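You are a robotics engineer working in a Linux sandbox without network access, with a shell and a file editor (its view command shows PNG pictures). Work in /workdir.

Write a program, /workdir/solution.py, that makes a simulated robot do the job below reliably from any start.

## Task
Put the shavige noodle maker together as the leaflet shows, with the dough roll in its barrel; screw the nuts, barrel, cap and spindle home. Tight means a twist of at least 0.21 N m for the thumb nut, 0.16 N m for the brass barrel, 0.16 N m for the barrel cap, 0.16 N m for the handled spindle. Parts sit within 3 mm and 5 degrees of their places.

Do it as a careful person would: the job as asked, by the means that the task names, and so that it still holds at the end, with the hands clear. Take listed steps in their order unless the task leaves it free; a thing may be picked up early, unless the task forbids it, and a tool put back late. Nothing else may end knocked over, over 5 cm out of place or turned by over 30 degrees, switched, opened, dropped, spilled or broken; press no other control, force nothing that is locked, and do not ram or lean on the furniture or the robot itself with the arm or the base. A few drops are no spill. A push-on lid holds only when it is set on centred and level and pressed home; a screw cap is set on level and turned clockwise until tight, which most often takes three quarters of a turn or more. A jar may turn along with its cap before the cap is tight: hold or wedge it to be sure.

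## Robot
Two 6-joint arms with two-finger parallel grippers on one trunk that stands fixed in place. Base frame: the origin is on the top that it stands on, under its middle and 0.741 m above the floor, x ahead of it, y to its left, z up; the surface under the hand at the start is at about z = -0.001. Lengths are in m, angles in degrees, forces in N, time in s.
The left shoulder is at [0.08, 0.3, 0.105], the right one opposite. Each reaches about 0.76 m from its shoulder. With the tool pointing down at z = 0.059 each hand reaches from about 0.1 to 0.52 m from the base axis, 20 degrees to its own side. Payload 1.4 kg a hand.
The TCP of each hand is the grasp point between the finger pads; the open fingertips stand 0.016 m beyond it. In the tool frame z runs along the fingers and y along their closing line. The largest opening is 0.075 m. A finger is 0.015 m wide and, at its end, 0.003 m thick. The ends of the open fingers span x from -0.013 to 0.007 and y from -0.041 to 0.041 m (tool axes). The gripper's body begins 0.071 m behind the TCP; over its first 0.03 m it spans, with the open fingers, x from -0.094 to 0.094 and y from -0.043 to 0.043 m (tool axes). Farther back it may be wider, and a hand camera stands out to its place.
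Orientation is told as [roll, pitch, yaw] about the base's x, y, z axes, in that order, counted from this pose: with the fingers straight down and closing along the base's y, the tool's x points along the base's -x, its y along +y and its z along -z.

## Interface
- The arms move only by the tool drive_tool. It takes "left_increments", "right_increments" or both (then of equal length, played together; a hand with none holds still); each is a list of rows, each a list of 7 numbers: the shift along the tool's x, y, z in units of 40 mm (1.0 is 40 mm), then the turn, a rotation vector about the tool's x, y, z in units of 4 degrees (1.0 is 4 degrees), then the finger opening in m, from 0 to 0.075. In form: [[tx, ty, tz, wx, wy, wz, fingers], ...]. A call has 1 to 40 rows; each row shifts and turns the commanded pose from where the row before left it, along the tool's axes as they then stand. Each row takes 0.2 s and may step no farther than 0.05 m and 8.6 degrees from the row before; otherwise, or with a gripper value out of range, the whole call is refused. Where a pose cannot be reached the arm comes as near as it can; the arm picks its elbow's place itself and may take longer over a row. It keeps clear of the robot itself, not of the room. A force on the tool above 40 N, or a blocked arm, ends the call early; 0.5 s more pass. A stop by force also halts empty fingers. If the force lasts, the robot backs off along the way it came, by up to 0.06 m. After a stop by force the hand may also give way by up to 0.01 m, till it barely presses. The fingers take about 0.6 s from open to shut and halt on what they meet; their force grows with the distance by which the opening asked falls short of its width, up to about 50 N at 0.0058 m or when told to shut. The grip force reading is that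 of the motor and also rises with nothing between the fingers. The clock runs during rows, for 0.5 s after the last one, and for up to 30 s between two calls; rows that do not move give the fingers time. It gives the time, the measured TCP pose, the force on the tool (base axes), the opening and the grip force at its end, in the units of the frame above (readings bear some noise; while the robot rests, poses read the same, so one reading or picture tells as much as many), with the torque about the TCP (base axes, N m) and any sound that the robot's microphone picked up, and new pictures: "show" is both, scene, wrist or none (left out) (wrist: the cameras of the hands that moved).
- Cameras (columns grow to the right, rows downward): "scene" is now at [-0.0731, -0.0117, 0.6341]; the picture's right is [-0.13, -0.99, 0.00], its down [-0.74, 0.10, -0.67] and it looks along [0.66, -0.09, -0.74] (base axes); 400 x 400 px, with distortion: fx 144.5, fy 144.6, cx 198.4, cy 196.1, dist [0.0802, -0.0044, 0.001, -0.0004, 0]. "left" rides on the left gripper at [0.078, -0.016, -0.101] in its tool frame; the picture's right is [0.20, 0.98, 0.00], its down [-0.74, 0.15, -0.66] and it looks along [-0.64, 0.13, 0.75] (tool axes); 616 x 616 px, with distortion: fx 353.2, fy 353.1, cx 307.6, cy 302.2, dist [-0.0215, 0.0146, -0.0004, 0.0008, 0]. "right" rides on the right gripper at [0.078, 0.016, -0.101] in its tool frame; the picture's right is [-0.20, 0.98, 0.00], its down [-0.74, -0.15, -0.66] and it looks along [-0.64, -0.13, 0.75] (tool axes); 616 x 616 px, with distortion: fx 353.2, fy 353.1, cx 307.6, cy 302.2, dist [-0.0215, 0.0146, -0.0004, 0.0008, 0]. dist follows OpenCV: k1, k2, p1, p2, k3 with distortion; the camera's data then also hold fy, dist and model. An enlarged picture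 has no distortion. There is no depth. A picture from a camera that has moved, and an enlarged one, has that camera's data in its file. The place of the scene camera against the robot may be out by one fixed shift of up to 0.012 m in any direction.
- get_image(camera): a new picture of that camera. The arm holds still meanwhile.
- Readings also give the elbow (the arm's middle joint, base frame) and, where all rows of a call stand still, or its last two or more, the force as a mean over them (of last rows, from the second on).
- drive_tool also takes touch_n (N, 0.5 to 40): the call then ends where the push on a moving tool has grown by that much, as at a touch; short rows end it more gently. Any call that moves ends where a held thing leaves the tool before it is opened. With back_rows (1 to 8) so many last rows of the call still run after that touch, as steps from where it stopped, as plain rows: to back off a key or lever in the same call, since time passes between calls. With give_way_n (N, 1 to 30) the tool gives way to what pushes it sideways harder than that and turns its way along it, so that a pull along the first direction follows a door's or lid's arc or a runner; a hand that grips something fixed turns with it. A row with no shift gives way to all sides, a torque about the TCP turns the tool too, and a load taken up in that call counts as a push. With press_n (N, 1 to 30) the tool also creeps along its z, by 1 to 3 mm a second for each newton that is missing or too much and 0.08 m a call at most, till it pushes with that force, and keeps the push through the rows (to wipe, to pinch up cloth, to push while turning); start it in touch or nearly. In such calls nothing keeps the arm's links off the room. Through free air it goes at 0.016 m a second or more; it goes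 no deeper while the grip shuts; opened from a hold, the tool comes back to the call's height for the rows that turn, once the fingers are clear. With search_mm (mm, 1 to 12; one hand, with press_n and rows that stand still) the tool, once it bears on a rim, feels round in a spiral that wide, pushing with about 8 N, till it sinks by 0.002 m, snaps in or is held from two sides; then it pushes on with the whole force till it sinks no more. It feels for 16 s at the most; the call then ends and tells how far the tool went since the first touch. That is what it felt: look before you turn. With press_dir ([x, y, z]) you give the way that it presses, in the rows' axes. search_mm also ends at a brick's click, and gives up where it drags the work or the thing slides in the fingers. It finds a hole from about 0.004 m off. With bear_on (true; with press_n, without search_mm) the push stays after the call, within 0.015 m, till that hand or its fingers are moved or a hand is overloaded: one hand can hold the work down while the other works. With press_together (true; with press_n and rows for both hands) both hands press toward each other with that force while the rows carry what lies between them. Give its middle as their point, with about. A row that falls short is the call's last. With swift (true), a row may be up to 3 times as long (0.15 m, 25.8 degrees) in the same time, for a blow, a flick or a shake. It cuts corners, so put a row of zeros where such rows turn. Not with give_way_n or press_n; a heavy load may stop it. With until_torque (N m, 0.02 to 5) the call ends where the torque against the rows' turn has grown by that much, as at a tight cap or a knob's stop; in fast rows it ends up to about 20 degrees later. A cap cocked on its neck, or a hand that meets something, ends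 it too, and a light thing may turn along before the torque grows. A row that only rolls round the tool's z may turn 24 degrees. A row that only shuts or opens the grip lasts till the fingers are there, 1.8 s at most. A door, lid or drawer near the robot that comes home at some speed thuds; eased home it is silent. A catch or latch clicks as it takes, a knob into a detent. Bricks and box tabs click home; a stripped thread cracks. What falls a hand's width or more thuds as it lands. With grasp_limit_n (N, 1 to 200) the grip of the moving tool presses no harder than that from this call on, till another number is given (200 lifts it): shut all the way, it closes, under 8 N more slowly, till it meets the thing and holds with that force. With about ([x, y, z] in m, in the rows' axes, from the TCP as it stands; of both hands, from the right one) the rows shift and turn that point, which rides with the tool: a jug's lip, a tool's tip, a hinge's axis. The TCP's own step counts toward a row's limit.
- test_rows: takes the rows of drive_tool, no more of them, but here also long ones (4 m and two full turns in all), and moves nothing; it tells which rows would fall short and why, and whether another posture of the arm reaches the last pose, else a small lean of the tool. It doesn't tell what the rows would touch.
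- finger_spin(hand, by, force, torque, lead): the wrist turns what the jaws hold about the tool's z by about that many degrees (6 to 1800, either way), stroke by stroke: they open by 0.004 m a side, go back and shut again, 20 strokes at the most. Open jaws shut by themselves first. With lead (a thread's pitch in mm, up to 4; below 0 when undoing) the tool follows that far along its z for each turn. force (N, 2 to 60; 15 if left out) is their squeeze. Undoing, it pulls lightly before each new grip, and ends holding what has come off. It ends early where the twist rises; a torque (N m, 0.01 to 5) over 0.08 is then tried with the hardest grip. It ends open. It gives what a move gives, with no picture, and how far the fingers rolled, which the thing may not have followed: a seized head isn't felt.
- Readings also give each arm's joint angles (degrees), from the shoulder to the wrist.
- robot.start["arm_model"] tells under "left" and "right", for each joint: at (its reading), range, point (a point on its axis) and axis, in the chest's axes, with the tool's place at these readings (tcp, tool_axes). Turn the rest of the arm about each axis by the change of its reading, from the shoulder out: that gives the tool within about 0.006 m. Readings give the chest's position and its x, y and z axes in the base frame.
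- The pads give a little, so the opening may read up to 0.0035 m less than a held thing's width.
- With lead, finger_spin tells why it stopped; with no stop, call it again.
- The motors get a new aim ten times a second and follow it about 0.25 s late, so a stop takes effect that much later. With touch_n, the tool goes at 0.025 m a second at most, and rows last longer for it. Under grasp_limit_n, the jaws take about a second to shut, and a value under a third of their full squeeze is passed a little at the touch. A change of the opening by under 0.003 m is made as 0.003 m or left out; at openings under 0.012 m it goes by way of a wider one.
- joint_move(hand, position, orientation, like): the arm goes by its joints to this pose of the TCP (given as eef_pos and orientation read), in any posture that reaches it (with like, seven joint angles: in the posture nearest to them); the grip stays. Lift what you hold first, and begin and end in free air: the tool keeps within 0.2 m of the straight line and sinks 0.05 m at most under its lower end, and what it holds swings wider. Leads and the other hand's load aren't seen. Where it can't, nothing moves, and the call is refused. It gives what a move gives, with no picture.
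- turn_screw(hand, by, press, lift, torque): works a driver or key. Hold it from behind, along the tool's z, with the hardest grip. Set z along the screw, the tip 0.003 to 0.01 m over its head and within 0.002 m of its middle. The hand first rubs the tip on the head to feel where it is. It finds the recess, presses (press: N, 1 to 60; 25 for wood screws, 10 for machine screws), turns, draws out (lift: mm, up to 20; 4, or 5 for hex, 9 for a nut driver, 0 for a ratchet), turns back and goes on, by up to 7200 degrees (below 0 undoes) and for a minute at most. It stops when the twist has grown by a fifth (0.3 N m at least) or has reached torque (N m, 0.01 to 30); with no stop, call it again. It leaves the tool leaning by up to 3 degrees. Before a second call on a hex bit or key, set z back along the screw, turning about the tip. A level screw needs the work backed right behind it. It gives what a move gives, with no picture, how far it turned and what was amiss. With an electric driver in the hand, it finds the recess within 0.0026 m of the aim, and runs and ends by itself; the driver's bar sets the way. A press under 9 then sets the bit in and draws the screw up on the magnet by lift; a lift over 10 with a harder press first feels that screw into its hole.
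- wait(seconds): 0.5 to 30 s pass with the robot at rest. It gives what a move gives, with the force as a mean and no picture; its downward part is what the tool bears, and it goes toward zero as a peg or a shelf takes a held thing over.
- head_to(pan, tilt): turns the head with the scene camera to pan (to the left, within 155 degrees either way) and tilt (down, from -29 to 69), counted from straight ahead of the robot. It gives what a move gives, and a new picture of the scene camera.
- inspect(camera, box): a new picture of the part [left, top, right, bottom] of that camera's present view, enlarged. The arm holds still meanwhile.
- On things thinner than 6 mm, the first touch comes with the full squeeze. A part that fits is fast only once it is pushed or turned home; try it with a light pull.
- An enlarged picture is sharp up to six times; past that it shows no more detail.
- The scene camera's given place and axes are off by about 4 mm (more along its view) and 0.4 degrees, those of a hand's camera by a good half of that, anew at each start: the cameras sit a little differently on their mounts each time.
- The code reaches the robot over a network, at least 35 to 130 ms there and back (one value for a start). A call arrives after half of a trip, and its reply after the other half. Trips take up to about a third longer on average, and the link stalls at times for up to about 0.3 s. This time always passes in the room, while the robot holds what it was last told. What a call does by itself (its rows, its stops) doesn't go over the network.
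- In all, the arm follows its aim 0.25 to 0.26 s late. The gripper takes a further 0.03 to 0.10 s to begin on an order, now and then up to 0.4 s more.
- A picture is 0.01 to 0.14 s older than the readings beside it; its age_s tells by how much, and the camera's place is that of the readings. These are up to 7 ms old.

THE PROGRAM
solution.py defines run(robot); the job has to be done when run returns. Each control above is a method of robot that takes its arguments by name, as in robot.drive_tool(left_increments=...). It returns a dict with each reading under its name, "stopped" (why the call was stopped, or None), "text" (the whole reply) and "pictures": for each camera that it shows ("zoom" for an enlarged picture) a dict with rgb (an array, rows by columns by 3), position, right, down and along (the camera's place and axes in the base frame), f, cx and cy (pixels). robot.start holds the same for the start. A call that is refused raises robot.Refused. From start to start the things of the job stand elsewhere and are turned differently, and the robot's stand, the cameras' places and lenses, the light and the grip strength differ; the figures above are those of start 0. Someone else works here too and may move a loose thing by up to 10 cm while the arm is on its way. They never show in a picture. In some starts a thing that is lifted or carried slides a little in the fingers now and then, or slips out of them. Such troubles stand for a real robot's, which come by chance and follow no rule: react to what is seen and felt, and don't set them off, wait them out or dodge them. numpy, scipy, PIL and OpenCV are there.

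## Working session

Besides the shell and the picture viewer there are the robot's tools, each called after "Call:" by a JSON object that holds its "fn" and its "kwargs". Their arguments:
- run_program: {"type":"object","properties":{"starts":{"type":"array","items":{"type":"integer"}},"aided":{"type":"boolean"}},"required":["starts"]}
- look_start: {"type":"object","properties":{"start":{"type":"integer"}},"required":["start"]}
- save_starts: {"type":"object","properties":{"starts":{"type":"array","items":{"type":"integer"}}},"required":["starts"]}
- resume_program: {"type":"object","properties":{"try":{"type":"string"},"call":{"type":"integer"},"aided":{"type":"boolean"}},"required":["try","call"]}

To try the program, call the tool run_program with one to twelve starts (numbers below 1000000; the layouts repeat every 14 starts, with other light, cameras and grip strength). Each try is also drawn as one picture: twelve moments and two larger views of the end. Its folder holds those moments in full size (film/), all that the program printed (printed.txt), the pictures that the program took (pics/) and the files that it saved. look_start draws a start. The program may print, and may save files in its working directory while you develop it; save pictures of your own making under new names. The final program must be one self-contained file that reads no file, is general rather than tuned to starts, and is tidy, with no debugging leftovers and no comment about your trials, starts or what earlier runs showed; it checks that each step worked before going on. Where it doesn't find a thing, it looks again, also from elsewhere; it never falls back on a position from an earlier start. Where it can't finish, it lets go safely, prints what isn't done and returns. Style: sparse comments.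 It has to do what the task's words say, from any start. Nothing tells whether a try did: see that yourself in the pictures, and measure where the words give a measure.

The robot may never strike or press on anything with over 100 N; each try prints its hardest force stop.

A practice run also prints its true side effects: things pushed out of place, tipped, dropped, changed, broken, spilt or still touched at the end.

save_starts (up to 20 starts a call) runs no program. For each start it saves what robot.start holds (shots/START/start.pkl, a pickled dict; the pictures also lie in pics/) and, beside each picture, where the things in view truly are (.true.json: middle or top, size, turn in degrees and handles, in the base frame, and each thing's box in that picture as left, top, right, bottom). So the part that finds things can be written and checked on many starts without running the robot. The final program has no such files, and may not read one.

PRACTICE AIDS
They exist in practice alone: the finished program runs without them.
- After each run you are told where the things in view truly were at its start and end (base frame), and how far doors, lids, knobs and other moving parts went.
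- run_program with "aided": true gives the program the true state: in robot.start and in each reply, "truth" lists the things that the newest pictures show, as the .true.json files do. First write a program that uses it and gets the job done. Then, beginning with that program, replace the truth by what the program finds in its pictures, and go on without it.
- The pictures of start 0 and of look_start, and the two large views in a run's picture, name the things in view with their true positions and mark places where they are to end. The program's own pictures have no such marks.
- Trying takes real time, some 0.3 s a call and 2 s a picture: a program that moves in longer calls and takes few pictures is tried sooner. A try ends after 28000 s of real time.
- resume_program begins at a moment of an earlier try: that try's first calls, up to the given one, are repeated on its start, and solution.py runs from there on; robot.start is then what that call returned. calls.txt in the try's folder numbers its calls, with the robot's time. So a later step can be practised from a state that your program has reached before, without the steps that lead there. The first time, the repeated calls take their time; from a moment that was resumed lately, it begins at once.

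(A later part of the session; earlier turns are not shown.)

```bash
cd /workdir && cat dev/i_sight.py dev/k_survey.py dev/j_find.py
```

```text
from h_bench import *


def around(things, margin):
    points = np.vstack([apply(thing.pose, thing.skin[::5]) for thing in things])
    return np.vstack([points + margin * axis for axis in np.vstack([np.eye(3), -np.eye(3)])])


def in_line(eye, a, b):
    rays = np.array([a.centre, b.centre]) - eye
    return norm(unit(rays[0]) - unit(rays[1])) < ((a.reach, b.reach) / norm(rays, axis=1)).sum()


class Sight(Bench):
    """Measuring things with the cameras, and the arms' errors with them."""

    def __init__(self, robot):
        super().__init__(robot)
        self.built, self.sightings, self.fingers = [], [], {}

    @property
    def base(self):
        return self.built[0]

    def match(self, thing, view, prior, guesses=(), anchor=None, thorough=False):
        """Fit a thing near any of the guesses or, without them, from where it is thought to be; nothing is moved."""
        eye = view.pose[:3, 3]
        view = view.behind([(t.solids, t.pose) for t in self.things if t is not thing and in_line(eye, t, thing)])
        if not len(guesses):
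            return Fit(thing.solids, thing.pose if anchor is None else anchor, prior, [view], start=thing.pose)
        scale = view.f / norm(thing.centre - eye) * np.sqrt(prior[:2, :2].max())
        fit = locate(thing.solids, guesses, prior, [view], int(np.clip(scale / 7, 2, 8)))
        return shake(thing.solids, fit, prior, view) if thorough else fit

    def shift(self, things, pose):
        change = pose @ inv(things[0].pose)
        for thing in things:
            thing.pose = change @ thing.pose

    def viewpoints(self, arm, point, near, far, lowest, count=600, leans=(-20, 45)):
        """Joint angles from which the hand's camera has the point well in its picture."""
        rng = np.random.default_rng(1)
        yaw = heading(point - arm.chain.points[0]) + rng.uniform(-110, 110, count) * DEG
        axes = grip_axes(yaw, rng.uniform(*leans, count) * DEG) @ rot(np.outer(rng.uniform(-30, 30, count) * DEG, X))
        seen = apply(arm.mount, np.outer(rng.uniform(near, far, count), unit(np.array([0, -0.42, 1]))))
        poses = frame(point - np.einsum("nij,nj->ni", axes, seen), axes)
        q = arm.chain.inverse(poses[poses[:, 2, 3] > self.table + lowest])
        q = q[arm.chain.margin(q) > 7 * DEG]
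        return q[(self.clearance(arm, q, self.hand(arm), [arm.load]) >= self.FAR) & (arm.span(q) < self.SPAN)]

    def sight_base(self, arm, view, prior):
        pose, ray = self.base.pose, unit(self.base.centre - view.pose[:3, 3])
        guesses = [nudged(pose, np.r_[far * ray, roll * ray] * np.sqrt(np.diag(prior)))
                   for far in range(-2, 3) for roll in range(-2, 3)]
        fit = self.match(self.base, view, prior, guesses, thorough=True)
        self.debug("base", view, [self.base], fit)
        if fit.score < 0.5 or fit.seen < 0.4:
            return False
        scatter = inv(fit.info + inv(spread(30, 10))) + spread(0.4, 0.15)
        self.sightings.append((arm, arm.links + arm.sag if arm else None, inv(self.camera(arm)) @ fit.pose,
                               inv(np.linalg.cholesky(scatter))))
        self.reconcile()
        return True

    def sight_fingers(self, arm):
        view = self.look(arm, apply(arm.tool, np.array(box((-25, 12), (-50, 50), (-15, 22))) * MM))
        view.screens, tip = [], arm.tool @ frame(TIP)
        fit = locate([Group(*body) for body in gripper(frame(-TIP), arm.width)[:2]], [tip], spread(3, 0.2), [view])
        self.log("fingers", fit.score, apply(inv(tip), fit.pose[:3, 3]) / MM)
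        if fit.score > 0.5:
            self.fingers.setdefault(arm, []).append(apply(inv(view.pose), fit.pose[:3, 3]))

    def reconcile(self):
        """Solve for the poses of base, scene camera and arms, the joints' offsets and the cameras' mounts."""
        arm_sizes = [np.array([12, 5, 3, 0.4, 0.8, 0.5]) * TWIST, np.array([0, 0.4, 0.6, 2.5, 2, 2]) * DEG,
                     np.array([2.3, 2, 2.5, 0.2, 0.2, 0.2]) * TWIST]
        sizes = np.array([(30, 30, 30, 0, 0, 6) * TWIST, (6, 6, 6, 0.3, 0.3, 0.3) * TWIST] + 2 * arm_sizes)
        base, scene = frame(self.base.pose[:3, 3], rot(Z * heading(self.base.pose[:3, 0]))), camera_pose(self.lens)

        def misses(x):
            twists = x.reshape(sizes.shape) * sizes
            self.base.pose, self.scene_fix = nudged(base, twists[0]), nudged(scene, twists[1]) @ inv(scene)
            for arm, (stand, offsets, mount) in zip(self.arms, (twists[2:5], twists[5:])):
                arm.offsets, arm.mount = offsets, nudged(arm.given_mount, mount)
                arm.chain.stand = nudged(frame(arm.chain.points[0]), stand) @ frame(-arm.chain.points[0])
            cameras = {None: iter([self.scene_fix @ scene] * len(self.sightings))}
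            for arm in {s[0] for s in self.sightings} - {None}:
                q = np.array([s[1] for s in self.sightings if s[0] is arm]) + arm.offsets
                cameras[arm] = iter(arm.chain.forward(q) @ arm.mount)
            errors = [weight @ gap(self.base.pose, next(cameras[arm]) @ seen)
                      for arm, _, seen, weight in self.sightings]
            return np.concatenate([x] + [e / (1 + e @ e / 60) ** 0.25 for e in errors]
                                  + [(apply(arm.mount, np.median(tips, 0)) - TIP) / (0.3 * MM)
                                     for arm, tips in self.fingers.items()])

        left = misses(least_squares(misses, np.zeros(sizes.size), method="lm", xtol=1e-4).x)
        self.log("reconcile", left[48:48 + 6 * len(self.sightings)].reshape(-1, 6).std(0), self.base.pose[:3, 3] / MM)
        self.table = self.base.pose[2, 3]
        for plate, arm in zip(self.plates, self.arms):
            plate.pose = arm.chain.stand @ frame(arm.chain.points[0] * (1, 1, 0))

    def calibrate(self, arm):
        choices = self.viewpoints(arm, self.base.centre - 0.02 * Z, 0.21, 0.5, 0.15, 1500)
        visited, good = [], 0
        while good < 8 and len(visited) < min(14, len(choices)):
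            novelty = norm(choices[:, None] - (visited or [arm.q]), axis=2).min(1)
            visited.append(choices[novelty.argmax() if visited else novelty.argmin()])
            try:
                self.travel(arm, arm.within(visited[-1]))
            except Blocked:
                continue
            if len(self.fingers.get(arm, ())) < 5:
                self.sight_fingers(arm)
            shift = 13 if good < 2 else 6
            view = self.look(arm, around([self.base], 2.5 * shift * MM))
            good += self.sight_base(arm, view, spread(shift, shift / 3.3))
        arm.ready = good >= 4
        self.log(arm.side, "offsets", arm.offsets / DEG, "mount", gap(arm.given_mount, arm.mount)[:3] / MM)
from j_find import *

ASIDE, FOLDED, INWARD = np.array([(-128, 32, 38, 80, 90, 0), (-20, -20, 75, 80, 90, 0), (45, 32, 38, 80, 90, 0)]) * DEG


class Survey(Sight):
    """Finding the parts, and mapping whatever else stands on the table."""

    def __init__(self, robot):
        super().__init__(robot)
        self.plan, self.refuted, self.last_seen = None, [], {}

    def park(self, arm, inward=False):
        posture = INWARD if inward else ASIDE if arm.span(ASIDE) < self.SPAN else FOLDED
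        if abs(arm.q - posture).max() > 6 * DEG:
            self.travel(arm, posture)

    def make_way(self, arm):
        self.park(self.other(arm))

    def unshaded(self, plan, holder=None):
        """The pixels that the robot itself does not hide."""
        mask, rays = np.ones(plan.SIZE, np.uint8), unit(np.array(box(*[(-1, 0, 1)] * 3), float))
        groups = [(POLE[:2] if holder is None else POLE, 0.012)]
        for arm in self.arms:
            *links, hand = arm.hull.balls(arm.q, arm.hull.hand(arm.width))
            groups += [(link, 0.014) for link in (links[:3] if arm is holder else links)]
            groups += [] if arm is holder else [(hand[::-3], 0.018)]
        for balls, margin in groups:
            for rim in balls[:, None, :3] + (balls[:, None, 3:] + margin) * rays:
                if rim[:, 2].max() < plan.pose[2, 3] - 0.02:
                    cv2.fillConvexPoly(mask, cv2.convexHull(np.int32(plan.project(rim))), 0)
        return mask > 0

    def overview(self, plan):
        """Piece the table together from the scene camera while the arms stand aside."""
        cells = plan.on_plane(np.mgrid[5:plan.SIZE[1]:10, 5:plan.SIZE[0]:10].T.reshape(-1, 2), self.table)
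        pixels, size = self.raw_pixels(None, cells), len(self.lens["rgb"])
        reach = np.min([norm(cells - arm.chain.points[0], axis=1) for arm in self.arms], 0)
        wanted, tiles = (reach < 0.86) & (abs(pixels / size - 0.5).max(1) < 0.49), pixels // (size / 6.4) @ [1, 8]
        for inward in (None, *self.arms):
            for arm in sorted(self.arms, key=lambda a: a is inward):
                self.park(arm, arm is inward)
            clear = self.unshaded(plan)
            todo = wanted & (clear & ~plan.valid)[5::10, 5::10].ravel()
            for tile in np.unique(tiles[todo]):
                if (todo & (tiles == tile)).sum() > 8:
                    plan.paste(self.look(None, cells[todo & (tiles == tile)]), clear)
        return plan.finish()

    def hover(self, point, slant):
        """Bring the nearer hand that gets there to where it sees the point from about that far off the vertical."""
        for arm in self.nearest(point):
            self.make_way(arm)
            arm.opening = OPEN
            choices = self.viewpoints(arm, point, 0.24 - 0.08 * slant, 0.42 - 0.15 * slant, 0.12)
            if len(choices):
                eyes = (arm.chain.forward(choices) @ arm.mount)[:, :3, 3]
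                self.travel(arm, choices[abs(np.arccos(unit(eyes - point)[:, 2]) - slant).argmin()])
                return arm
        return None

    def glance(self, place):
        """The table around a place, from above."""
        point = np.r_[place[:2], self.table]
        arm = self.hover(point, 0)
        if not arm:
            return None
        view = self.look(arm, point + np.array(box((-0.17, 0.17), (-0.17, 0.17), (0,))))
        plan = Plan(view.pose[:3, 3], self.table)
        plan.paste(view, self.unshaded(plan, arm) & plan.where(view.sees))
        return plan.finish()

    def missing(self, kinds):
        return [kind for kind in kinds if sum(t.kind == kind for t in self.things) < LOOKS[kind][0]]

    def lose(self, thing):
        self.things.remove(thing)
        self.refuted.append(thing)
        self.last_seen[thing.kind] = thing.centre

    def identify(self, thing, views):
        """Try a part in each way that it can lie, and keep the pose that the views agree on best."""
        point, options = thing.centre, []
        ground = self.table + 0.012 * (norm(point[:2] - self.base.pose[:2, 3]) < 0.082)
        for tilt in (0,) + TILTS[thing.kind]:
            poses = [resting(thing.kind, tilt, yaw) for yaw in headings(thing.kind, tilt, 10)]
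            poses = [shifted(pose, np.r_[(point - apply(pose, thing.middle))[:2], ground]) for pose in poses]
            for view in views:
                fit = self.match(thing, view, spread((8, 8, 3), (2, 2, 5 * (len(poses) > 1))), poses, thorough=True)
                fits = [fit if other is view else self.match(thing, other, spread(2, 2), [fit.pose]) for other in views]
                options.append((sum(f.evidence for f in fits), fit.pose))
        thing.evidence, thing.pose = max(options, key=lambda option: option[0], default=(0, thing.pose))
        self.log("identify", thing.kind, thing.evidence, thing.centre / MM, np.arccos(thing.pose[2, 2]) / DEG, np.array([o[0] for o in options]).round())

    def examine(self, thing):
        """Take two close looks at what seems to be a part."""
        ball, views = thing.centre + (thing.reach + 0.028) * np.vstack([np.eye(3), -np.eye(3)]), []
        for slant in (10 * DEG, 45 * DEG):
            arm = self.hover(thing.centre, slant)
            if arm:
                views.append(self.look(arm, ball))
                self.debug("examined", views[-1], [thing], Fit(thing.solids, thing.pose, spread(1, 1), views[-1:]))
        self.identify(thing, views)

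    def take_stock(self, plan, kinds):
        for kind in self.missing(kinds):
            found, lost = [], [t.centre for t in self.refuted if t.kind == kind]
            for fit in plan.candidates(kind, self.things, bool(lost)):
                thing = Thing(kind, fit.pose)
                doubts = sum(norm(centre - thing.centre) < 0.015 for centre in lost)
                if kind == "spindle" and fit.pose[2, 2] > 0.9:
                    feet = [apply(t.pose, 6 * MM * Z) for t in self.things if t.kind == "holder"]
                    if feet and norm(feet[0][:2] - thing.centre[:2]) < 0.02:
                        thing.pose[:3, 3] = feet[0]
                    else:
                        doubts += 3
                found.append((fit.score * 0.8 ** doubts / (STALE if lost else 1), thing))
            tried = []
            for score, thing in sorted(found, key=lambda f: -f[0]):
                if (score < LOOKS[kind][2] or len(tried) > 2 or not self.missing([kind])
                        or any(norm(t.centre - thing.centre) < 0.02 for t in self.things + tried if t.kind == kind)):
                    continue
                self.log("found", kind, score, thing.centre / MM, thing.pose[:3, 2])
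                if lost:
                    self.examine(thing)
                if lost and thing.evidence < 9:
                    tried.append(thing)
                else:
                    self.admit(thing, 4 if lost else 11)
            self.refuted += tried
        self.debug_plan(plan)

    def admit(self, thing, margin):
        self.things.append(thing)
        self.plan.own |= self.plan.silhouette([thing], margin)
        thing.evidence = 0
        if thing.kind == "base":
            self.built.append(thing)
            self.table = self.plan.table = thing.pose[2, 3]

    def map_clutter(self):
        """Distances to all else that the overview shows: small things are taken as low, large ones as leaning back."""
        plan, known = self.plan, self.plan.own | self.plan.silhouette(self.plates, 11)
        small = ndimage.binary_fill_holes(plan.rims & ~known & ~plan.large) & ~known
        small = cv2.morphologyEx(np.uint8(small), cv2.MORPH_OPEN, np.ones((9, 9))) > 0
        self.corner = np.r_[plan.CORNER, self.table]
        cells = self.corner + self.CELL * np.moveaxis(np.mgrid[:100, :290, :40], 0, -1)
        heights = cells[..., 2] - self.table
        depth = self.CELL * plan.at(plan.core, cells[:, :, :1]).cumsum(0)
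        standing = np.logical_and.accumulate(plan.at(plan.large | ~plan.valid, cells), 2) & (heights < 2.5 * depth)
        taken = standing | plan.at(small, cells) & (heights < 0.045) & ~plan.at(known, cells[:, :, :1])
        taken[-1] = True
        self.clutter = np.float32(ndimage.distance_transform_edt(~taken) - 0.4) * self.CELL

    def seek(self, kinds, afresh=True):
        """Look for what is missing over the whole table, then from the hands: where it was lost, and place by place."""
        near = [self.last_seen[kind] for kind in self.missing(kinds) if kind in self.last_seen]
        blind = [scale * thing.centre for thing in self.built[:1] for scale in (1.35, 1)]
        blind += [(0.14, -0.42), (0.14, 0.42), (0.1, 0)]
        across = workplace(self.robot)[1] + 0.24 * np.array([0, -1, 1, -2, 2, -3, 3])
        grid = [(x, y) for x in (0.45, 0.25, 0.6, 0.06) for y in across]
        for count, place in enumerate([None] * afresh + near + blind + grid):
            if not self.missing(kinds):
                return
            plan = self.overview(copy.copy(self.plan).wipe()) if place is None else self.glance(place)
            if plan:
                if near:
                    plan.mark_fresh(self.plan)
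                self.take_stock(plan, kinds if near else LOOKS)
                for thing in sorted(self.refuted, key=lambda t: -t.evidence):
                    if thing.evidence > max(9 - count, 4.5) and thing.kind in self.missing(kinds):
                        self.admit(thing, 4)
                self.map_clutter()
        if self.missing(kinds):
            raise Trouble("no %s is to be found" % self.missing(kinds)[0])
from i_sight import *

# Number, colour of the main body and least score of a fit, in the order of the search.
LOOKS = {"base": (1, "grey", 0.5), "saucer": (1, "blue", 0.3), "collar": (1, "warm", 0.4), "barrel": (1, "warm", 0.5),
         "cap": (1, "warm", 0.5), "holder": (1, "warm", 0.45), "spindle": (1, "warm", 0.28), "leg": (3, "warm", 0.55),
         "piston": (1, "warm", 0.71), "cup": (1, "grey", 0.6), "dough": (1, "pale", 0.7), "sieve": (1, "grey", 0.72),
         "nut": (3, "grey", 0.68)}
# The tilts, other than upright, at which a part can lie on the table.
TILTS = {"cup": (90, 180), "leg": (90,), "collar": (180,), "nut": (47, 90, 180), "sieve": (90, 180),
         "barrel": (94, 180), "dough": (90,), "piston": (90, 142, 180), "cap": (90, 136, 180), "spindle": (90,)}
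FLAT = ("plate", "saucer")
STALE = 0.6
LEAST = {"spindle": 0.35}


def resting(kind, tilt, yaw):
    R = rot(Z * yaw * DEG) @ rot(Y * tilt * DEG) @ rot(Z * 90 * DEG * (kind == "spindle"))
    return frame(-Z * (SKINS[kind] @ R[2]).min(), R)


def headings(kind, tilt, step):
    return range(0, 360 if tilt % 180 else PERIODS.get(kind, 1), step)


class Plan(View):
    """Pictures taken from one place, redrawn as if the camera looked straight down, a millimetre to the pixel."""

    CORNER = np.array([-0.03, -1.16])
    SIZE = (800, 2320)

    def __init__(self, eye, table):
        self.table, self.pose = table, frame(eye, np.array([Y, X, -Z]).T)
        self.f, self.centre = (eye[2] - table) / MM, (eye[:2] - self.CORNER)[::-1] / MM
        self.wipe()

    def wipe(self):
        self.rgb, self.fresh = np.zeros(self.SIZE + (3,), np.uint8), np.ones(self.SIZE, bool)
        self.valid, self.own = np.zeros((2,) + self.SIZE, bool)
        return self

    def paste(self, view, clear):
        square = np.float32([(0, 0), (1, 0), (1, 1), (0, 1)]) * 20 + len(view.rgb) / 2
        warp = cv2.getPerspectiveTransform(square, np.float32(self.project(view.on_plane(square, self.table))))
        inside = cv2.warpPerspective(np.full(view.rgb.shape[:2], 255, np.uint8), warp, self.SIZE[::-1]) == 255
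        new = inside & clear & ~self.valid
        ahead = self.on_plane(np.argwhere(new)[:, ::-1], self.table) - view.pose[:3, 3]
        new[new] = ahead @ view.pose[:3, 2] > 0
        self.rgb[new], self.valid[new] = cv2.warpPerspective(view.rgb, warp, self.SIZE[::-1])[new], True

    def finish(self):
        """Sort the pixels by how they differ from the bare table around them."""
        View.__init__(self, self.rgb, self.f, self.centre, self.pose, valid=ndimage.binary_erosion(self.valid, None, 3))
        tones = cv2.transform(np.log(cv2.GaussianBlur(np.float32(self.rgb), (0, 0), 1.0) + 6),
                              np.array([(1 / 3, 1 / 3, 1 / 3), (1, 0, -1), (0.5, -1, 0.5)]))
        tones -= np.median(tones[::4, ::4][self.valid[::4, ::4]], 0)
        for blur, limit in ((20, 0.4), (8, 0.2)):
            bare = np.float32(self.valid & (abs(tones) < (limit, 0.15, 0.08)).all(2))[::4, ::4]
            ground = cv2.GaussianBlur(tones[::4, ::4] * bare[..., None], (0, 0), blur)
            tones -= cv2.resize(ground / (cv2.GaussianBlur(bare, (0, 0), blur)[..., None] + 0.02), self.SIZE[::-1])
        light, warmth, tint = np.moveaxis(tones * self.valid[..., None], 2, 0)
        self.colours = {"warm": warmth > 0.42, "blue": warmth < -0.14, "grey": (warmth < 0.42) & (abs(tint) < 0.25),
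                        "pale": (light > 0.12) & (warmth < 0.42) & (abs(tint) < 0.25)}
        self.covered = (light > 0.25) | (light < -0.8) | (abs(warmth) > 0.25) | (abs(tint) > 0.2)
        self.rims = cv2.morphologyEx(np.uint8(self.covered | (light > 0.16)), cv2.MORPH_CLOSE, np.ones((5, 5))) > 0
        solid = cv2.dilate(np.uint8(self.rims), np.ones((4, 4)))[::4, ::4]
        solid = np.uint8(ndimage.binary_fill_holes(np.pad(solid, ((0, 40), (0, 0)), "edge")))
        core = cv2.morphologyEx(solid, cv2.MORPH_OPEN, np.ones((33, 33)))
        self.core, self.large = (cv2.resize(mask[:-40], self.SIZE[::-1]) > 0
                                 for mask in (core, cv2.dilate(core, np.ones((15, 15))) & solid))
        return self

    def at(self, mask, points):
        u, v = np.moveaxis(np.round(self.project(points)).astype(int), -1, 0)
        return mask[np.clip(v, 0, self.SIZE[0] - 1), np.clip(u, 0, self.SIZE[1] - 1)]

    def where(self, test, height=0):
        """The pixels whose rays, at that height over the table, pass a test."""
        points = self.on_plane(np.mgrid[2:self.SIZE[1]:4, 2:self.SIZE[0]:4].T, self.table + height)
        return cv2.resize(255 * np.uint8(test(points.reshape(-1, 3))).reshape(len(points), -1), self.SIZE[::-1]) == 255

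    def mark_fresh(self, first):
        """Mark where a part may have come to lie since the first overview."""
        if self.pose is first.pose:
            change = np.subtract(*(np.log(cv2.GaussianBlur(np.float32(p.rgb), (0, 0), 1.5) + 6) for p in (self, first)))
            change -= np.median(change[::4, ::4][(self.valid & first.valid)[::4, ::4]], 0)
            self.fresh = cv2.morphologyEx(np.uint8(abs(change).max(2) > 0.09), cv2.MORPH_CLOSE, np.ones((11, 11))) > 0
            self.fresh |= first.own
        else:
            for height in (0, 0.012, 0.025):
                self.fresh &= self.where(lambda points: first.at(first.own | ~first.rims, points), height)

    def silhouette(self, things, margin):
        mask = np.zeros(self.SIZE, np.uint8)
        for thing in things:
            thickness = 2 * margin + 16 * (thing.kind == "plate")
            for hull in HULLS[thing.kind]:
                rim = cv2.convexHull(np.int32(self.project(apply(thing.pose, hull)) + 0.5))
                cv2.polylines(cv2.fillConvexPoly(mask, rim, 1), [rim], True, 1, thickness)
        return mask > 0

    def sweep(self, solids, pose, shifts):
        """How well the outline of a body lies on edges, for each of the level shifts."""
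        bare = copy.copy(self)
        bare.valid = np.broadcast_to(True, self.SIZE)
        line, maps = Outline(solids, shifted(pose, shifts.mean(0)), bare), self.edge_maps(3)
        steps, score = np.float32(shifts - shifts.mean(0))[:, :2].T, np.zeros(len(shifts))
        for points, keep in ((30, len(shifts)), (200, len(shifts) // 20 + 20)):
            pick, best = slice(None, None, len(line.weights) // points + 1), np.argsort(-score)[:keep]
            where = np.float32(line.flow[pick, :, :2]) @ steps[:, best] + np.float32(line.pixels[pick, :, None])
            u, v = np.moveaxis(np.int32(where / 3 + 1.5), 1, 0)
            hits = maps.take((line.bins[pick, None] * maps.shape[1] + v) * maps.shape[2] + u, mode="clip")
            score[:] = 0
            score[best] = line.weights[pick] @ hits / (line.weights[pick].sum() + 0.1)
        return score

    def candidates(self, kind, known, tumbled):
        """Fits of that kind of thing wherever its colour shows, the best first."""
        colour, solids, eye = LOOKS[kind][1], SHAPES[kind], self.pose[:3, 3]
        supports = FLAT + ("base",) * tumbled
        free = self.valid & ~self.large & ~self.silhouette([t for t in known if t.kind not in supports], 2)
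        mask, showing = self.colours[colour] & free, self.covered | self.colours["pale"]
        stray = showing & free & ~self.silhouette(known, 3)
        tinted, anything = (np.where(free, np.float32(m), 0.6) for m in (mask, showing))
        body, skin = (p[::len(p) // 60 + 1] for p in (solids[0].skin(6 * MM), SKINS[kind]))

        def likeness(pose, shifts=np.zeros(3)):
            a, b, c = (self.at(m, apply(pose, p) + shifts[..., None, :]).mean(-1)
                       for m, p in ((tinted, body), (anything, skin), (self.fresh, skin)))
            return (np.minimum(1, a / 0.55) * (np.minimum(1, b / 0.85) ** 2 if colour == "warm" else 1)
                    * np.interp(c, (0.25, 0.6), (STALE, 1)))

        spots, starts = 3 * np.argwhere(ndimage.binary_dilation(mask[::3, ::3], None, 7 if kind in PERIODS else 2)), []
        for tilt in (0,) + TILTS.get(kind, ())[:9 if tumbled else kind in ("barrel", "spindle")]:
            for yaw in headings(kind, tilt, 8):
                rest = shifted(resting(kind, tilt, yaw), Z * self.table)
                middle = apply(rest, skin.mean(0))
                shifts = self.on_plane(spots[:, ::-1], middle[2]) - middle
                tiles = spots // (400 if kind == "base" else 200 if tilt or kind in PERIODS else 100) @ [1, 8]
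                for group in (shifts[tiles == tile] for tile in np.unique(tiles)):
                    score = self.sweep(solids, rest, group)
                    score[score > 0] *= likeness(rest, group[score > 0])
                    for _ in range(3):
                        starts.append((score.max(), shifted(rest, group[score.argmax()])))
                        score[norm(group - group[score.argmax()], axis=1) < 0.012] = 0
        fits = []
        for _, start in sorted(starts, key=lambda s: -s[0])[:60]:
            thing = Thing(kind, start)
            if len(fits) > 24 or any(norm(gap(start, f.pose) / TWIST) < 9 for f in fits):
                continue
            view = self.behind([(t.solids, t.pose) for t in known if t.kind not in FLAT and in_line(eye, t, thing)])
            turn = 6 * (kind in PERIODS or abs(start[2, 2]) < 0.9)
            prior = spread(9 if kind == "base" else (4, 4, 2), (1.5, 1.5, turn))
            fit = Fit(solids, start, prior, [view], (3, 2, 1.4, 0.8))
            thing.pose = fit.pose
            rim = self.silhouette([thing], 4) & ~self.silhouette([thing], 2)
            fit.score *= likeness(fit.pose) * min(1, fit.seen / 0.6) * min(1, 1.2 - stray[rim].sum() / (rim.sum() + 1))
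            fit.score *= 1 if start[2, 2] > 0.9 else 0.95
            fits.append(fit)
        return sorted(fits, key=lambda fit: -fit.score)
```

```bash
cd /workdir && cat dev/a_geom.py dev/c_shapes.py dev/e_chain.py dev/f_body.py; cat tools/ar.sh tools/pk.sh tools/ed.py
```

```text
import copy

import cv2
import numpy as np
from scipy import ndimage
from scipy.optimize import least_squares, linear_sum_assignment
from scipy.spatial import ConvexHull
from scipy.spatial.transform import Rotation

MM = 0.001
DEG = np.pi / 180
TWIST = np.array([MM, MM, MM, DEG, DEG, DEG])
X, Y, Z = np.eye(3)
DOWN = np.diag([-1.0, 1.0, -1.0])
norm = np.linalg.norm


class Trouble(Exception):
    """A step did not work out."""


class Blocked(Trouble):
    """A move was not begun, for want of a way."""


def unit(v):
    return v / np.maximum(norm(v, axis=-1, keepdims=True), 1e-12)


def rot(vector):
    return Rotation.from_rotvec(np.reshape(vector, (-1, 3))).as_matrix().reshape(np.shape(vector) + (3,))


def rotvec(matrix):
    return Rotation.from_matrix(matrix).as_rotvec()


def frame(p=(0, 0, 0), R=np.eye(3)):
    p, R = np.asarray(p, float), np.asarray(R, float)
    T = np.zeros(np.broadcast_shapes(p.shape[:-1], R.shape[:-2]) + (4, 4))
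    T[..., :3, :3], T[..., :3, 3], T[..., 3, 3] = R, p, 1
    return T


def inv(T):
    return np.linalg.inv(T)


def apply(T, points):
    return np.asarray(points) @ T[:3, :3].T + T[:3, 3]


def shifted(T, by):
    return frame(by) @ T


def nudged(T, twist):
    """T shifted and turned about its own origin, both along the outer axes."""
    return frame(T[:3, 3] + twist[:3], rot(twist[3:]) @ T[:3, :3])


def gap(T, U):
    """The twist that takes T to U."""
    return np.r_[U[:3, 3] - T[:3, 3], rotvec(U[:3, :3] @ T[:3, :3].T)]


def turned(T, point, vector):
    return frame(point, rot(vector)) @ frame(-np.asarray(point)) @ T


def swing(a, b):
    """The shortest rotation vector from direction a to direction b."""
    axis = np.cross(a, b)
    return unit(axis) * np.arctan2(norm(axis), np.dot(a, b))


def heading(v):
    return np.arctan2(v[1], v[0])


def wrap(angle, period=2 * np.pi):
    return (angle + period / 2) % period - period / 2


def grip_axes(yaw, lean):
    """Tool axes with a level closing line and the fingers leaning towards the heading yaw."""
    return rot(np.multiply.outer(yaw, Z)) @ rot(np.multiply.outer(-lean, Y)) @ DOWN
from b_solids import *

THIRDS = [frame(R=rot(Z * a * DEG)) for a in (0, 120, 240)]
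STUDS = [T @ frame((0.066, 0, 0)) for T in THIRDS]
ACROSS = frame((0, 0, 0.0665), rot(Y * np.pi / 2))
SHAPES = {
    "base": [Turned([(0, 0, 0), (84, 0, 0), (85, 1.3, .4), (85, 10, 1), (83, 12, .5), (0, 12, 0)]),
             Turned([(32.1, 12.1, .4), (36.8, 12.1, .3), (36.8, 15.3, 0), (36.2, 16, .5), (33.6, 16, .5),
                     (32.1, 14.4, .5)], flank=0)]
    + [Turned([(0, 12.1, 0), (4, 12.1, .5), (4, 77.5, 0), (0, 77.5, 0)], T, .7) for T in STUDS]
    + [Turned([(0, 77.5, 0), (4, 77.5, 3), (4, 93, 0), (3, 95, 3), (0, 95, 0)], T, 3) for T in STUDS],
    "cup": [Turned([(0, 0, 0), (29.5, 0, .3), (31, 1.6, .5), (31, 29.2, .4), (30.4, 30, 1), (29, 30, .5),
                    (28.3, 29.2, .4), (28.3, 2.7, 0), (0, 2.7, 0)], flank=.3)],
    "leg": [Turned([(4.65, 1.5, 1), (6.15, 0, .5), (11.4, 0, .3), (12, 0.6, 1), (12, 59.3, .5), (11.4, 60, .5),
                    (6.15, 60, .5), (4.65, 58.5, 1)])],
    "collar": [Turned([(18, 0, 0), (29.7, 0.3, 1), (29.7, 8, 1), (24.6, 8, 0), (24.6, 19, .3), (24, 20, .5),
                       (22.4, 20, .3), (21.2, 19, .5), (21.2, 16, 0), (18, 16, .5)])]
    + [Turned([(4.8, 0.3, .5), (13, 0.3, 1), (13, 7.4, 1), (12.4, 8, 0), (5.4, 8, 0), (4.8, 7.4, 2)], T) for T in STUDS]
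    + [Block(box((28, 57), (-8.8, 8.8), (0.3, 7.2)), T, [(0, 4), (1, 5), (2, 6), (3, 7)]) for T in THIRDS],
    "nut": [Turned([(4.4, 1, .3), (5.4, 0, .5), (8.3, 0, .5), (9, 0.7, .2), (9, 5, 0), (13.3, 5, .6), (13.85, 5.7, .3),
                    (13.85, 15.2, .2), (13.27, 16, 1), (4.85, 16, .6), (4.4, 15.4, .6)], flank=.2)],
    "sieve": [Turned([(0, 0, 0), (19.7, 0, .3), (20.7, 1, .4), (20.7, 12, 1), (17.7, 12, .5), (17.7, 3, 0), (0, 3, 0)],
                     flank=.2)],
    "barrel": [Turned([(26, 0, .5), (29.3, 0.2, 1), (29.3, 12.3, .5), (28.6, 12.5, 0), (28.6, 15.2, 0), (27.9, 16, .5),
                       (24.5, 16.1, .5), (24.5, 74.5, 0), (24, 75, 1), (22.5, 75, .5), (21.5, 74, 1),
                       (21.5, 12, 0), (26, 12, 0)])],
    "dough": [Turned([(0, 0, 0), (15, 0, 0), (18, 3, 1), (19, 6.4, 0), (19, 32.4, 0), (18, 36, 1), (0, 36, 0)])],
    "piston": [Turned([(0, 0, 0), (19.2, 0, .3), (20.7, 1.5, 1), (20.7, 13, 1), (19.7, 14.1, .5), (0, 14.1, 0)]),
               Turned([(0, 14.1, 0), (7, 14.1, 0), (7, 24.5, 1), (6, 25.6, 1), (0, 25.6, 0)], flank=.2)],
    "cap": [Turned([(26.5, 0, .5), (29.5, 0.6, 1), (29.5, 20.3, .4), (29.1, 21, 0), (29.1, 24.2, .6), (28.5, 25, 1),
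                    (12, 25, .2), (12, 40.3, .6), (11.35, 41.1, 1), (8.1, 41.1, .5), (6.6, 39.5, 1), (6.6, 21, 0),
                    (26, 21, 0)])],
    "holder": [Turned([(0, 0, 0), (25.75, 0.5, 1), (25.75, 35, 1), (24.75, 36, 0), (7.75, 36, .5), (6.75, 35, 1),
                       (6.75, 6, 0), (0, 6, 0)])],
    "spindle": [Turned([(0, -52, 0), (5, -52, 1), (7.5, -48.75, 0), (8.3, -31, 0), (7, -10, 0), (7, 10, 0),
                        (8.3, 31, 0), (7.5, 48.75, 0), (5, 52, 1), (0, 52, 0)], ACROSS),
                Turned([(0, 0, 0), (5, 0, 1), (6, 1, 0), (6, 56.5, 0), (10, 56.5, 1), (10, 75, .5), (8, 77, .5),
                        (0, 77, 0)], flank=.7)],
    "saucer": [Turned([(0, 0, 0), (40, 0, .3), (40, 4, 1), (0, 4, 0)], flank=0)],
    "plate": [Block(box((-36, 36), (-100, 100), (0, 20)))],
}
from d_vision import *


class Chain:
    """Kinematics of one arm: a yaw joint, three parallel pitch joints, a side tilt and a roll."""

    NEUTRAL = np.array([0, 0, 90, 0, 90, 0]) * DEG
    USED = [0, 1, 3, 4, 5, 6]
    FLEX = np.array([0, 1.7, 1.0, 4.6, 13, 0]) * DEG

    def __init__(self, model, chest):
        self.stand = np.eye(4)
        self.points = np.array(model["point"])[self.USED] + chest
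        self.axes = unit(np.array(model["axis"])[self.USED])
        self.limits = np.array(model["range"])[self.USED] * DEG
        self.zero = np.array(model["at"])[self.USED] * DEG
        self.home = frame(np.add(model["tcp"], chest), rot(rotvec(np.array(model["tool_axes"]).T)))
        links = self.links(self.NEUTRAL)
        self.points = np.array([apply(L, p) for L, p in zip(links, self.points)])
        self.axes = np.round([L[:3, :3] @ a for L, a in zip(links, self.axes)])
        self.home = links[-1] @ self.home
        self.zero = self.NEUTRAL
        self.wrist = np.array([self.points[4, 0], self.points[0, 1], self.points[5, 2]])

    def links(self, q):
        T, links = self.stand, []
        for j, (point, axis) in enumerate(zip(self.points, self.axes)):
            R = rot(np.multiply.outer(q[..., j] - self.zero[j], axis))
            T = T @ frame(point - R @ point, R)
            links.append(T)
        return np.stack(links, -3)

    def forward(self, q):
        return self.links(q)[..., -1, :, :] @ self.home

    def inverse(self, T):
        """Joint angles for tool poses, elbow up; nan where out of reach."""
        G = inv(self.stand) @ T @ inv(self.home)
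        R = G[..., :3, :3]
        w = R @ self.wrist + G[..., :3, 3] - self.points[0]
        yaw = np.arctan2(w[..., 1], w[..., 0])
        R = rot(np.multiply.outer(-yaw, Z)) @ R
        pitch = np.arctan2(-R[..., 2, 0], R[..., 0, 0])
        side = np.arcsin(np.clip(R[..., 1, 0], -1, 1))
        roll = np.arctan2(-R[..., 1, 2], R[..., 1, 1])
        foot, upper, fore, hand = np.diff(np.vstack([self.points[:4], self.wrist]) @ [1, 0, -1j])
        span = np.hypot(w[..., 0], w[..., 1]) - 1j * w[..., 2] - foot - hand * np.exp(1j * pitch)
        cos = (abs(span) ** 2 - abs(upper) ** 2 - abs(fore) ** 2) / (2 * abs(upper * fore))
        elbow = np.arccos(np.clip(cos, -1, 1)) - np.angle(fore / upper)
        shoulder = np.angle(span / (upper + fore * np.exp(1j * elbow)))
        q = np.stack([yaw, shoulder, elbow, wrap(pitch - shoulder - elbow), side, roll], -1)
        return np.where((abs(cos) < 1)[..., None], q * self.axes.sum(1) + self.zero, np.nan)

    def raised(self, q, height):
        """The posture with the tool that much higher, by shoulder and elbow alone."""
        goal, steps = self.forward(q)[:3, 3] + height * Z, np.eye(6)[1:3]
        for _ in range(4):
            here, *there = self.forward(np.vstack([q, q + 1e-6 * steps]))[:, :3, 3]
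            effect = (there - here) / 1e-6
            q = q + np.linalg.solve(effect @ effect.T + 1e-3 * np.eye(2), effect @ (goal - here)) @ steps
        return q

    def levers(self, q, point):
        """How far a point of the hand sinks as each joint turns."""
        links = self.links(q)[..., :3, :]
        points = np.einsum("...jab,jb->...ja", links[..., :3], np.vstack([self.points[:5], point])) + links[..., 3]
        axes = np.einsum("...jab,jb->...ja", links[..., :3], self.axes)
        return (np.cross(Z, points[..., 5:, :] - points) * axes).sum(-1)

    def droop(self, q):
        """How far the hand's weight bends each joint beyond its reading."""
        return self.FLEX * self.levers(q, self.points[5])

    def margin(self, q):
        """How far the nearest joint is from the end of its range."""
        return np.nan_to_num(np.minimum(q - self.limits[:, 0], self.limits[:, 1] - q), nan=-1.0).min(-1)
from e_chain import *


def finger(side):
    tip = [(5.8, 0, 16), (5.8, 2.5, 16), (-4.7, 0, 16), (-4.7, 2.5, 16)]
    knee = [(5.9, 0, -10.7), (5.9, 7.5, -10.7), (-17.6, 0, 1.2), (-17.6, 6, 1.2)]
    root = [(12, 5.7, -52), (6.1, 24.6, -52), (-77, 5.7, -52), (-77, 19.7, -52)]
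    pieces = [(tip + knee, [(0, 1), (0, 2), (1, 5), (2, 6)]), (knee + root, [(2, 6)]),
              (box((-91, 12), (5, 33), (-68, -52)), [])]
    return [Block(np.multiply(corners, (1, side, 1)), lines=lines) for corners, lines in pieces]


def beads(a, b, radius, count):
    return np.c_[np.linspace(a, b, count), np.full(count, radius)]


def dots(solids, steps):
    return np.vstack([np.insert(s.skin(step * MM), 3, step * MM / 6, 1) for s, step in zip(solids, steps)])


OPEN = 0.075
TIP = 0.012 * Z
FINGERS = {side: finger(side) for side in (-1, 1)}
PALM = [Block(box((-91, 9), (-46, 46), (-80, -60))), Block(box((-100, -12), (-32, 32), (-190, -80)))]
FINGER_DOTS = {side: dots(FINGERS[side], (6, 11, 16)) for side in FINGERS}
PALM_DOTS = dots(PALM[:1], (16,))
POLE = np.vstack([beads((0, 0, 0.02), (0, 0, 0.08), 0.062, 3), beads((0, 0, 0.1), (-0.02, 0, 0.6), 0.04, 14)])
# The robot refuses a move that, by its readings, brings these balls of a finger and of an arm's foot together.
KNUCKLES = np.array([(-2.3, 0.4, 6.7, 12), (1.4, 9.9, -34.6, 12), (-31.7, 5.1, -25.7, 13)]) * MM
FOOT = beads((0, -0.07, 0.041), (0, 0.07, 0.041), 0.042, 15)


def gripper(tool, width):
    return [(FINGERS[side], tool @ frame(Y * side * width / 2)) for side in FINGERS] + [(PALM, tool)]


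def carried(poses, balls):
    """Balls (x, y, z, radius) as they lie for each of the poses."""
    centres = balls[:, :3] @ np.swapaxes(poses[..., :3, :3], -1, -2) + poses[..., None, :3, 3]
    return np.concatenate([centres, np.broadcast_to(balls[:, 3:], centres.shape[:-1] + (1,))], -1)


def apart(a, b):
    """The least distance between two sets of balls."""
    p, q = a[..., :3], np.swapaxes(b[..., :3], -1, -2)
    squares = (p ** 2).sum(-1, keepdims=True) + (q ** 2).sum(-2, keepdims=True) - 2 * p @ q
    return (np.sqrt(np.maximum(squares, 0)) - a[..., 3:] - b[..., None, :, 3]).min((-1, -2))


class Hull:
    """The room that one arm takes up, as balls."""

    def __init__(self, chain, camera):
        self.chain = chain
        foot, shoulder, elbow, wrist, side, roll = chain.points
        self.links = [np.vstack([beads(foot * (1, 1, 0.2), foot, 0.042, 3), beads(shoulder, shoulder, 0.052, 1)]),
                      beads(shoulder, elbow, 0.04, 9),
                      np.vstack([beads(elbow, elbow + 0.06 * Z, 0.046, 3), beads(elbow + 0.06 * Z, wrist, 0.036, 9)]),
                      beads(wrist + 0.03 * X, side + 0.03 * Z, 0.043, 3),
                      beads(chain.wrist, roll + 0.03 * X, 0.036, 3)]
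        self.lens = np.vstack([beads(camera + (0.01, 0, -0.011), camera, 0.021, 1),
                               beads(camera, (-0.02, 0, -0.115), 0.009, 7),
                               beads((-0.086, 0, -0.09), (-0.086, 0, -0.105), 0.022, 2)])

    def hand(self, width):
        fingers = [FINGER_DOTS[side] + (0, side * width / 2, 0, 0) for side in FINGERS]
        return np.vstack(fingers + [PALM_DOTS, self.lens])

    def balls(self, q, hand):
        """The balls of each link and, last, those of the hand."""
        links = self.chain.links(q)
        poses = [links[..., k, :, :] for k in range(5)] + [links[..., 5, :, :] @ self.chain.home]
        return [carried(pose, balls) for pose, balls in zip(poses, self.links + [hand])]
# ar.sh run from to [exclude-regex]
awk -v a=$2 -v b=$3 '$1+0>=a && $1+0<=b' /workdir/runs/$1/log.txt | grep -v -E "${4:-^$}" | sed 's/  */ /g' | cut -c1-${W:-150}
grep "PEEK\| at \|off seat [dp]\|TROUBLE\|tamp" runs/$1/log.txt | tr -s ' ' | cut -c1-140
def sub(f,a,b):
    f='/workdir/dev/'+f.replace('dev/',''); s=open(f).read(); assert a in s,(f,a); open(f,'w').write(s.replace(a,b))
def between(f,a,b,new):
    f='/workdir/dev/'+f.replace('dev/',''); s=open(f).read(); i=s.index(a); j=s.index(b,i+1) if b else len(s); open(f,'w').write(s[:i]+new+s[j:])
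```

```bash
cd /workdir && ls runs | tail -8; grep -n "TROUBLE" runs/061_*/log.txt | cut -c1-170; cat inject.json
```

```text
054_start68
060_start68
061_start110
061_start132
061_start136
061_start54
061_start68
061_start79
runs/061_start110/log.txt:462:553 1070s TROUBLE no room to take the barrel that way
runs/061_start110/log.txt:463:553 1070s TROUBLE no hand can bring the barrel to its place
runs/061_start110/log.txt:485:605 1167s TROUBLE the fingers do not get around the barrel
runs/061_start110/log.txt:505:653 1248s TROUBLE the right arm did not get where it was sent
runs/061_start110/log.txt:594:757 1410s TROUBLE the fingers did not close on the dough
runs/061_start110/log.txt:677:855 1512s TROUBLE the piston does not sit right
runs/061_start110/log.txt:718:888 1544s TROUBLE the piston does not sit right
runs/061_start110/log.txt:803:992 1694s TROUBLE the spindle is not where it was
runs/061_start132/log.txt:599:592 920s TROUBLE the piston does not sit right
runs/061_start132/log.txt:863:851 1190s TROUBLE the spindle does not go in
runs/061_start132/log.txt:907:893 1276s TROUBLE the right arm did not get where it was sent
runs/061_start132/log.txt:908:894 1278s TROUBLE the right arm did not get where it was sent
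runs/061_start132/log.txt:909:895 1279s TROUBLE stopped in row 2 (right hand): the force on the tool passed its limit at 41 N (the readings are from after the stop); the 
runs/061_start132/log.txt:910:896 1280s TROUBLE the right arm did not get where it was sent
runs/061_start132/log.txt:914:901 1290s TROUBLE the cap is not where it was
runs/061_start136/log.txt:553:607 1018s TROUBLE the spindle is not where it was
runs/061_start54/log.txt:411:447 801s TROUBLE the right arm did not get where it was sent
runs/061_start54/log.txt:481:534 969s TROUBLE the right arm did not get where it was sent
runs/061_start54/log.txt:484:538 974s TROUBLE the barrel is not where it was
runs/061_start54/log.txt:558:671 1298s TROUBLE no hand can bring the dough to its place
runs/061_start54/log.txt:628:788 1582s TROUBLE the dough is not where it was
runs/061_start54/log.txt:670:857 1718s TROUBLE the dough is not where it was
runs/061_start54/log.txt:706:922 1841s TROUBLE the dough is not where it was
runs/061_start54/log.txt:762:1027 2076s TROUBLE the dough is not where it was
runs/061_start68/log.txt:121:156 294s TROUBLE the fingers do not get around the cup
runs/061_start68/log.txt:261:293 459s TROUBLE the fingers did not close on the collar
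runs/061_start68/log.txt:466:595 1023s TROUBLE no room to take the barrel that way
runs/061_start68/log.txt:467:595 1023s TROUBLE no hand can bring the barrel to its place
runs/061_start68/log.txt:480:638 1079s TROUBLE no hand can bring the barrel to its place
runs/061_start68/log.txt:501:689 1188s TROUBLE the right arm did not get where it was sent
runs/061_start68/log.txt:515:706 1246s TROUBLE stopped in row 4 (right hand): the held thing left the tool; the commanded pose is now the measured one
runs/061_start68/log.txt:584:825 1413s TROUBLE the right arm did not get where it was sent
runs/061_start68/log.txt:587:829 1418s TROUBLE the barrel is not where it was
runs/061_start68/log.txt:673:963 1760s TROUBLE the fingers did not close on the dough
runs/061_start68/log.txt:728:1038 1888s TROUBLE the dough is not where it was
runs/061_start68/log.txt:756:1097 1977s TROUBLE the dough is not where it was
runs/061_start68/log.txt:841:1235 2320s TROUBLE the fingers did not close on the dough
runs/061_start68/log.txt:868:1294 2408s TROUBLE the dough is not where it was
runs/061_start79/log.txt:316:334 662s TROUBLE stopped in row 6 (left hand): the held thing left the tool; the commanded pose is now the measured one
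runs/061_start79/log.txt:329:360 735s TROUBLE the fingers lost the nut
runs/061_start79/log.txt:485:551 1108s TROUBLE the right arm did not get where it was sent
runs/061_start79/log.txt:486:552 1109s TROUBLE the right arm did not get where it was sent
runs/061_start79/log.txt:526:583 1146s TROUBLE the piston does not sit right
{"68":{"peek":1},"110":{"peek":1},"132":{"peek":1},"54":{"peek":1},"136":{"peek":1},"79":{"peek":1}}
```

```bash
cd /workdir && sh tools/ar.sh 061_start68 140 175 "arrived"; echo ------; sh tools/ar.sh 061_start68 280 315 "arrived"
```

```text
144 280s found spindle 0.33 [ 635.94 -863.26 -2.13] [ 0.2 -0.98 -0.02]
144 280s SAVE 0
144 280s STEP 0 cup
144 280s move cup goal 1 lean 30.0 62.0 cost 2.01 0.17 1.33 0.0
148 286s check cup score 0.85 seen 1.00 [-2.58 1.59 0.31 -0.86 -0.05 -0. ]
152 290s check cup score 0.84 seen 1.00 [ 0.08 0.24 -0.19 0.08 -0.06 -0. ]
152 290s miss [ 0.29 0.13 -3.48 0.05 -0.03 0.01]
153 292s miss [ 0.31 -1.27 2.44 0.11 0.05 0.13]
154 292s miss [ 0.83 -2.93 2.58 -0.33 -0.1 0.18]
155 293s miss [-0.69 0.57 -1.49 0.38 0.32 0.01]
156 294s TROUBLE the fingers do not get around the cup
------
280 441s held leg score 0.77 seen 0.78 [-0.03 0.05 0.01 0.08 0.05 -0. ]
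280 441s target base score 0.88 seen 0.39 [-0.17 0.55 -0.08 0.08 -0.02 0.04]
280 441s align [-0.01 -0.39 1.35 -0.85 -0.5 0. ]
282 442s held leg score 0.76 seen 0.79 [ 0. -0.01 0.01 -0.07 -0.02 0. ]
282 442s target base score 0.86 seen 0.39 [ 0.15 -0.22 -0.06 0.05 0. -0.05]
282 442s enter [-0.98 0.75 1.31 -0.87 -0.74 -0. ] [-6.7 5.6 -3.2]
284 443s held leg score 0.76 seen 0.79 [-0.01 -0.02 -0.06 0.04 0.05 0. ]
284 443s target base score 0.87 seen 0.36 [-0.19 -0.07 -0.05 -0.05 -0.04 0.08]
284 443s enter [-0.2 0.22 8.13 -1.58 -1.71 -0. ] [-2.9 2. -0.9]
285 446s lowered [-0.32 0.2 -0.53 -0.07 0.19 0. ] [ 4. -3.5 2.3]
288 449s target base score 0.82 seen 0.40 [-0.36 0.11 0.25 0.05 0.07 -0.11]
288 449s gauge leg score 0.79 seen 0.71 [ 0.67 -1.17 -0.75 -0.23 0.36 -0. ]
288 449s off seat leg [ 1.26 -0.47 -0.75] 0.43
288 449s SAVE 4
288 449s STEP 4 collar
288 449s move collar goal 1 lean 7.5 49.0 cost 0.39 0.35 0.61 0.0
290 453s check collar score 0.74 seen 0.93 [-0.21 0.69 -0.09 -0.1 -0.64 -0.24]
292 456s check collar score 0.13 seen 0.67 [ -1.25 1.64 13.2 8.88 -10.9 -5.8 ]
292 456s miss [ 0.59 -0.48 -0.39 0.02 0.02 -0.08]
293 459s shut 0.0
293 459s TROUBLE the fingers did not close on the collar
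```

```bash
cd /workdir && sh tools/ar.sh 061_start110 740 775 "arrived"; echo ------; sh tools/ar.sh 061_start110 980 1040 "arrived"; echo -----;  sh tools/ar.sh 061_start136 598 660 "arrived"
```

```text
747 1396s strain barrel 0.54 25.59
747 1396s stroke -4.58 47.8 [ 1.55 0.97 36.98] [-0.7 2.8 -0.1] [-0.41 -0.24 0.54]
750 1398s target collar score 0.72 seen 0.34 [-0.34 -0.95 -1.82 0.47 0.16 -0.06]
750 1398s gauge barrel score 0.87 seen 0.97 [-0.34 0.86 0.01 -0.68 -0.19 0. ]
750 1398s height 0.3
751 1398s PEEK end sieve [ 308. -539. 85.] t0 piston [ 465. -615. 4.] t0 barrel [ 308. -540. 108.] t0
751 1398s SAVE 10
751 1398s STEP 10 dough
751 1398s move dough goal 1 lean 30.0 38.0 cost 2.23 0.19 3.81 0.0
754 1404s check dough score 0.98 seen 1.00 [ 4.77 -3.19 -1.27 0.53 0.11 -0. ]
756 1406s check dough score 0.11 seen 1.00 [-6.1 1.61 6.46 3.09 2.45 0.09]
756 1406s miss [ 0.57 -0.8 -0.3 0.12 0.02 -0.03]
757 1410s shut 0.0
757 1410s TROUBLE the fingers did not close on the dough
------
985 1681s strain cap 0.72 -15.51
985 1681s stroke -0.99 58.3 [-1.26 0.75 15.62] [-0.3 -5.9 2.8] [ 0.59 -0.09 0.68]
988 1684s target barrel score 0.77 seen 0.32 [ 0.52 0.1 0.66 -0.2 -0.16 0. ]
988 1684s gauge cap score 0.87 seen 1.00 [ 0.1 -0.02 -0.59 0.29 -0.03 -0. ]
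988 1684s height -0.42
989 1684s PEEK end piston [ 309. -541. 139.] t3 barrel [ 308. -540. 108.] t0
989 1684s SAVE 13
989 1684s STEP 13 spindle
989 1684s move spindle goal 1 lean 67.5 12.0 cost 1.66 3.06 9.34 0.0
992 1694s check spindle score 0.11 seen 0.60 [-17.18 -10.91 3.61 -0.25 -2.13 -0.14]
992 1694s TROUBLE the spindle is not where it was
1029 1734s found spindle 0.4 [ 535.52 -825.49 34. ] [ 0. -0.03 1. ]
1031 1738s examined spindle score 0.08 seen 1.00 [-0.89 -0.27 -0.08 0.64 0.61 0.09]
1033 1740s examined spindle score 0.07 seen 1.00 [ 0.11 -0.1 0.97 -0.17 -0.21 0.02]
1033 1740s identify spindle 11.94 [ 570.18 -816.77 28.93] 0.59 [12. 12. -1. 1.]
1033 1740s move spindle goal 1 lean 30.0 16.6 cost 27.33 3.13 24.22 0.0
1037 1756s check spindle score 0.64 seen 0.81 [-2.03 2.46 0.52 0.53 0.39 0.15]
1039 1758s check spindle score 0.66 seen 0.67 [ 0.65 0.29 -1.78 0.29 0.07 0.11]
1039 1758s miss [-0.36 -1.4 -5.94 0.46 -0.05 -0.08]
1040 1759s miss [ 0.59 -1.88 0.79 0.86 0.88 0.36]
-----
600 991s strain cap 0.68 82.49
600 991s stroke -4.67 57.6 [-0.11 2.61 12.59] [-7.8 -1.5 -0.3] [0.14 0.02 0.67]
603 994s target barrel score 0.75 seen 0.35 [ 0.81 -0. 0.84 -0.01 -0.16 -0. ]
603 994s gauge cap score 0.80 seen 1.00 [-0.52 0.03 0.12 0.11 -0.35 -0. ]
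603 994s height 0.09
604 994s PEEK end sieve [ 324. -237. 90.] t0 dough [ 324. -236. 114.] t1 piston [ 325. -237. 145.] t1 barrel [ 325. -237. 114.] t0
604 994s SAVE 13
604 994s STEP 13 spindle
604 994s move spindle stop 1 lean 157.5 16.6 cost 2.06 3.14 1.19 25.61
607 1018s check spindle score 0.30 seen 0.54 [-6.11 4.84 -0.21 1.64 0.38 -2.84]
607 1018s TROUBLE the spindle is not where it was
643 1043s found spindle 0.57 [ 413.28 -551.68 30.21] [-0.01 -0. 1. ]
645 1052s examined spindle score 0.77 seen 1.00 [-2.08 1.63 5.09 -0.47 0.12 -0.32]
647 1057s examined spindle score 0.73 seen 1.00 [-1.39 1.09 3.98 -0.92 -0. 0.54]
647 1057s identify spindle 12.7 [ 411.15 -549.5 35.66] 0.14 [13. 13. -3. -2.]
647 1057s move spindle goal 1 lean 37.5 20.0 cost 1.88 0.08 1.63 0.0
649 1067s check spindle score 0.77 seen 1.00 [ 0.99 0.39 -0.66 -0.18 -0.52 0.54]
651 1069s check spindle score 0.64 seen 1.00 [-1.04 0.9 -0.8 0.29 0.58 -0.1 ]
651 1069s miss [ 1.3 -1.35 -0.17 0.07 0.5 -0.06]
652 1071s miss [ 0.77 -0.68 2.64 0.03 0.3 -0.12]
653 1072s miss [ 1.61 -1.55 3.13 -0.14 0.03 -0.07]
654 1072s miss [-0.98 0.18 -1. 0.22 0.46 -0.12]
656 1074s shut 18.8
```

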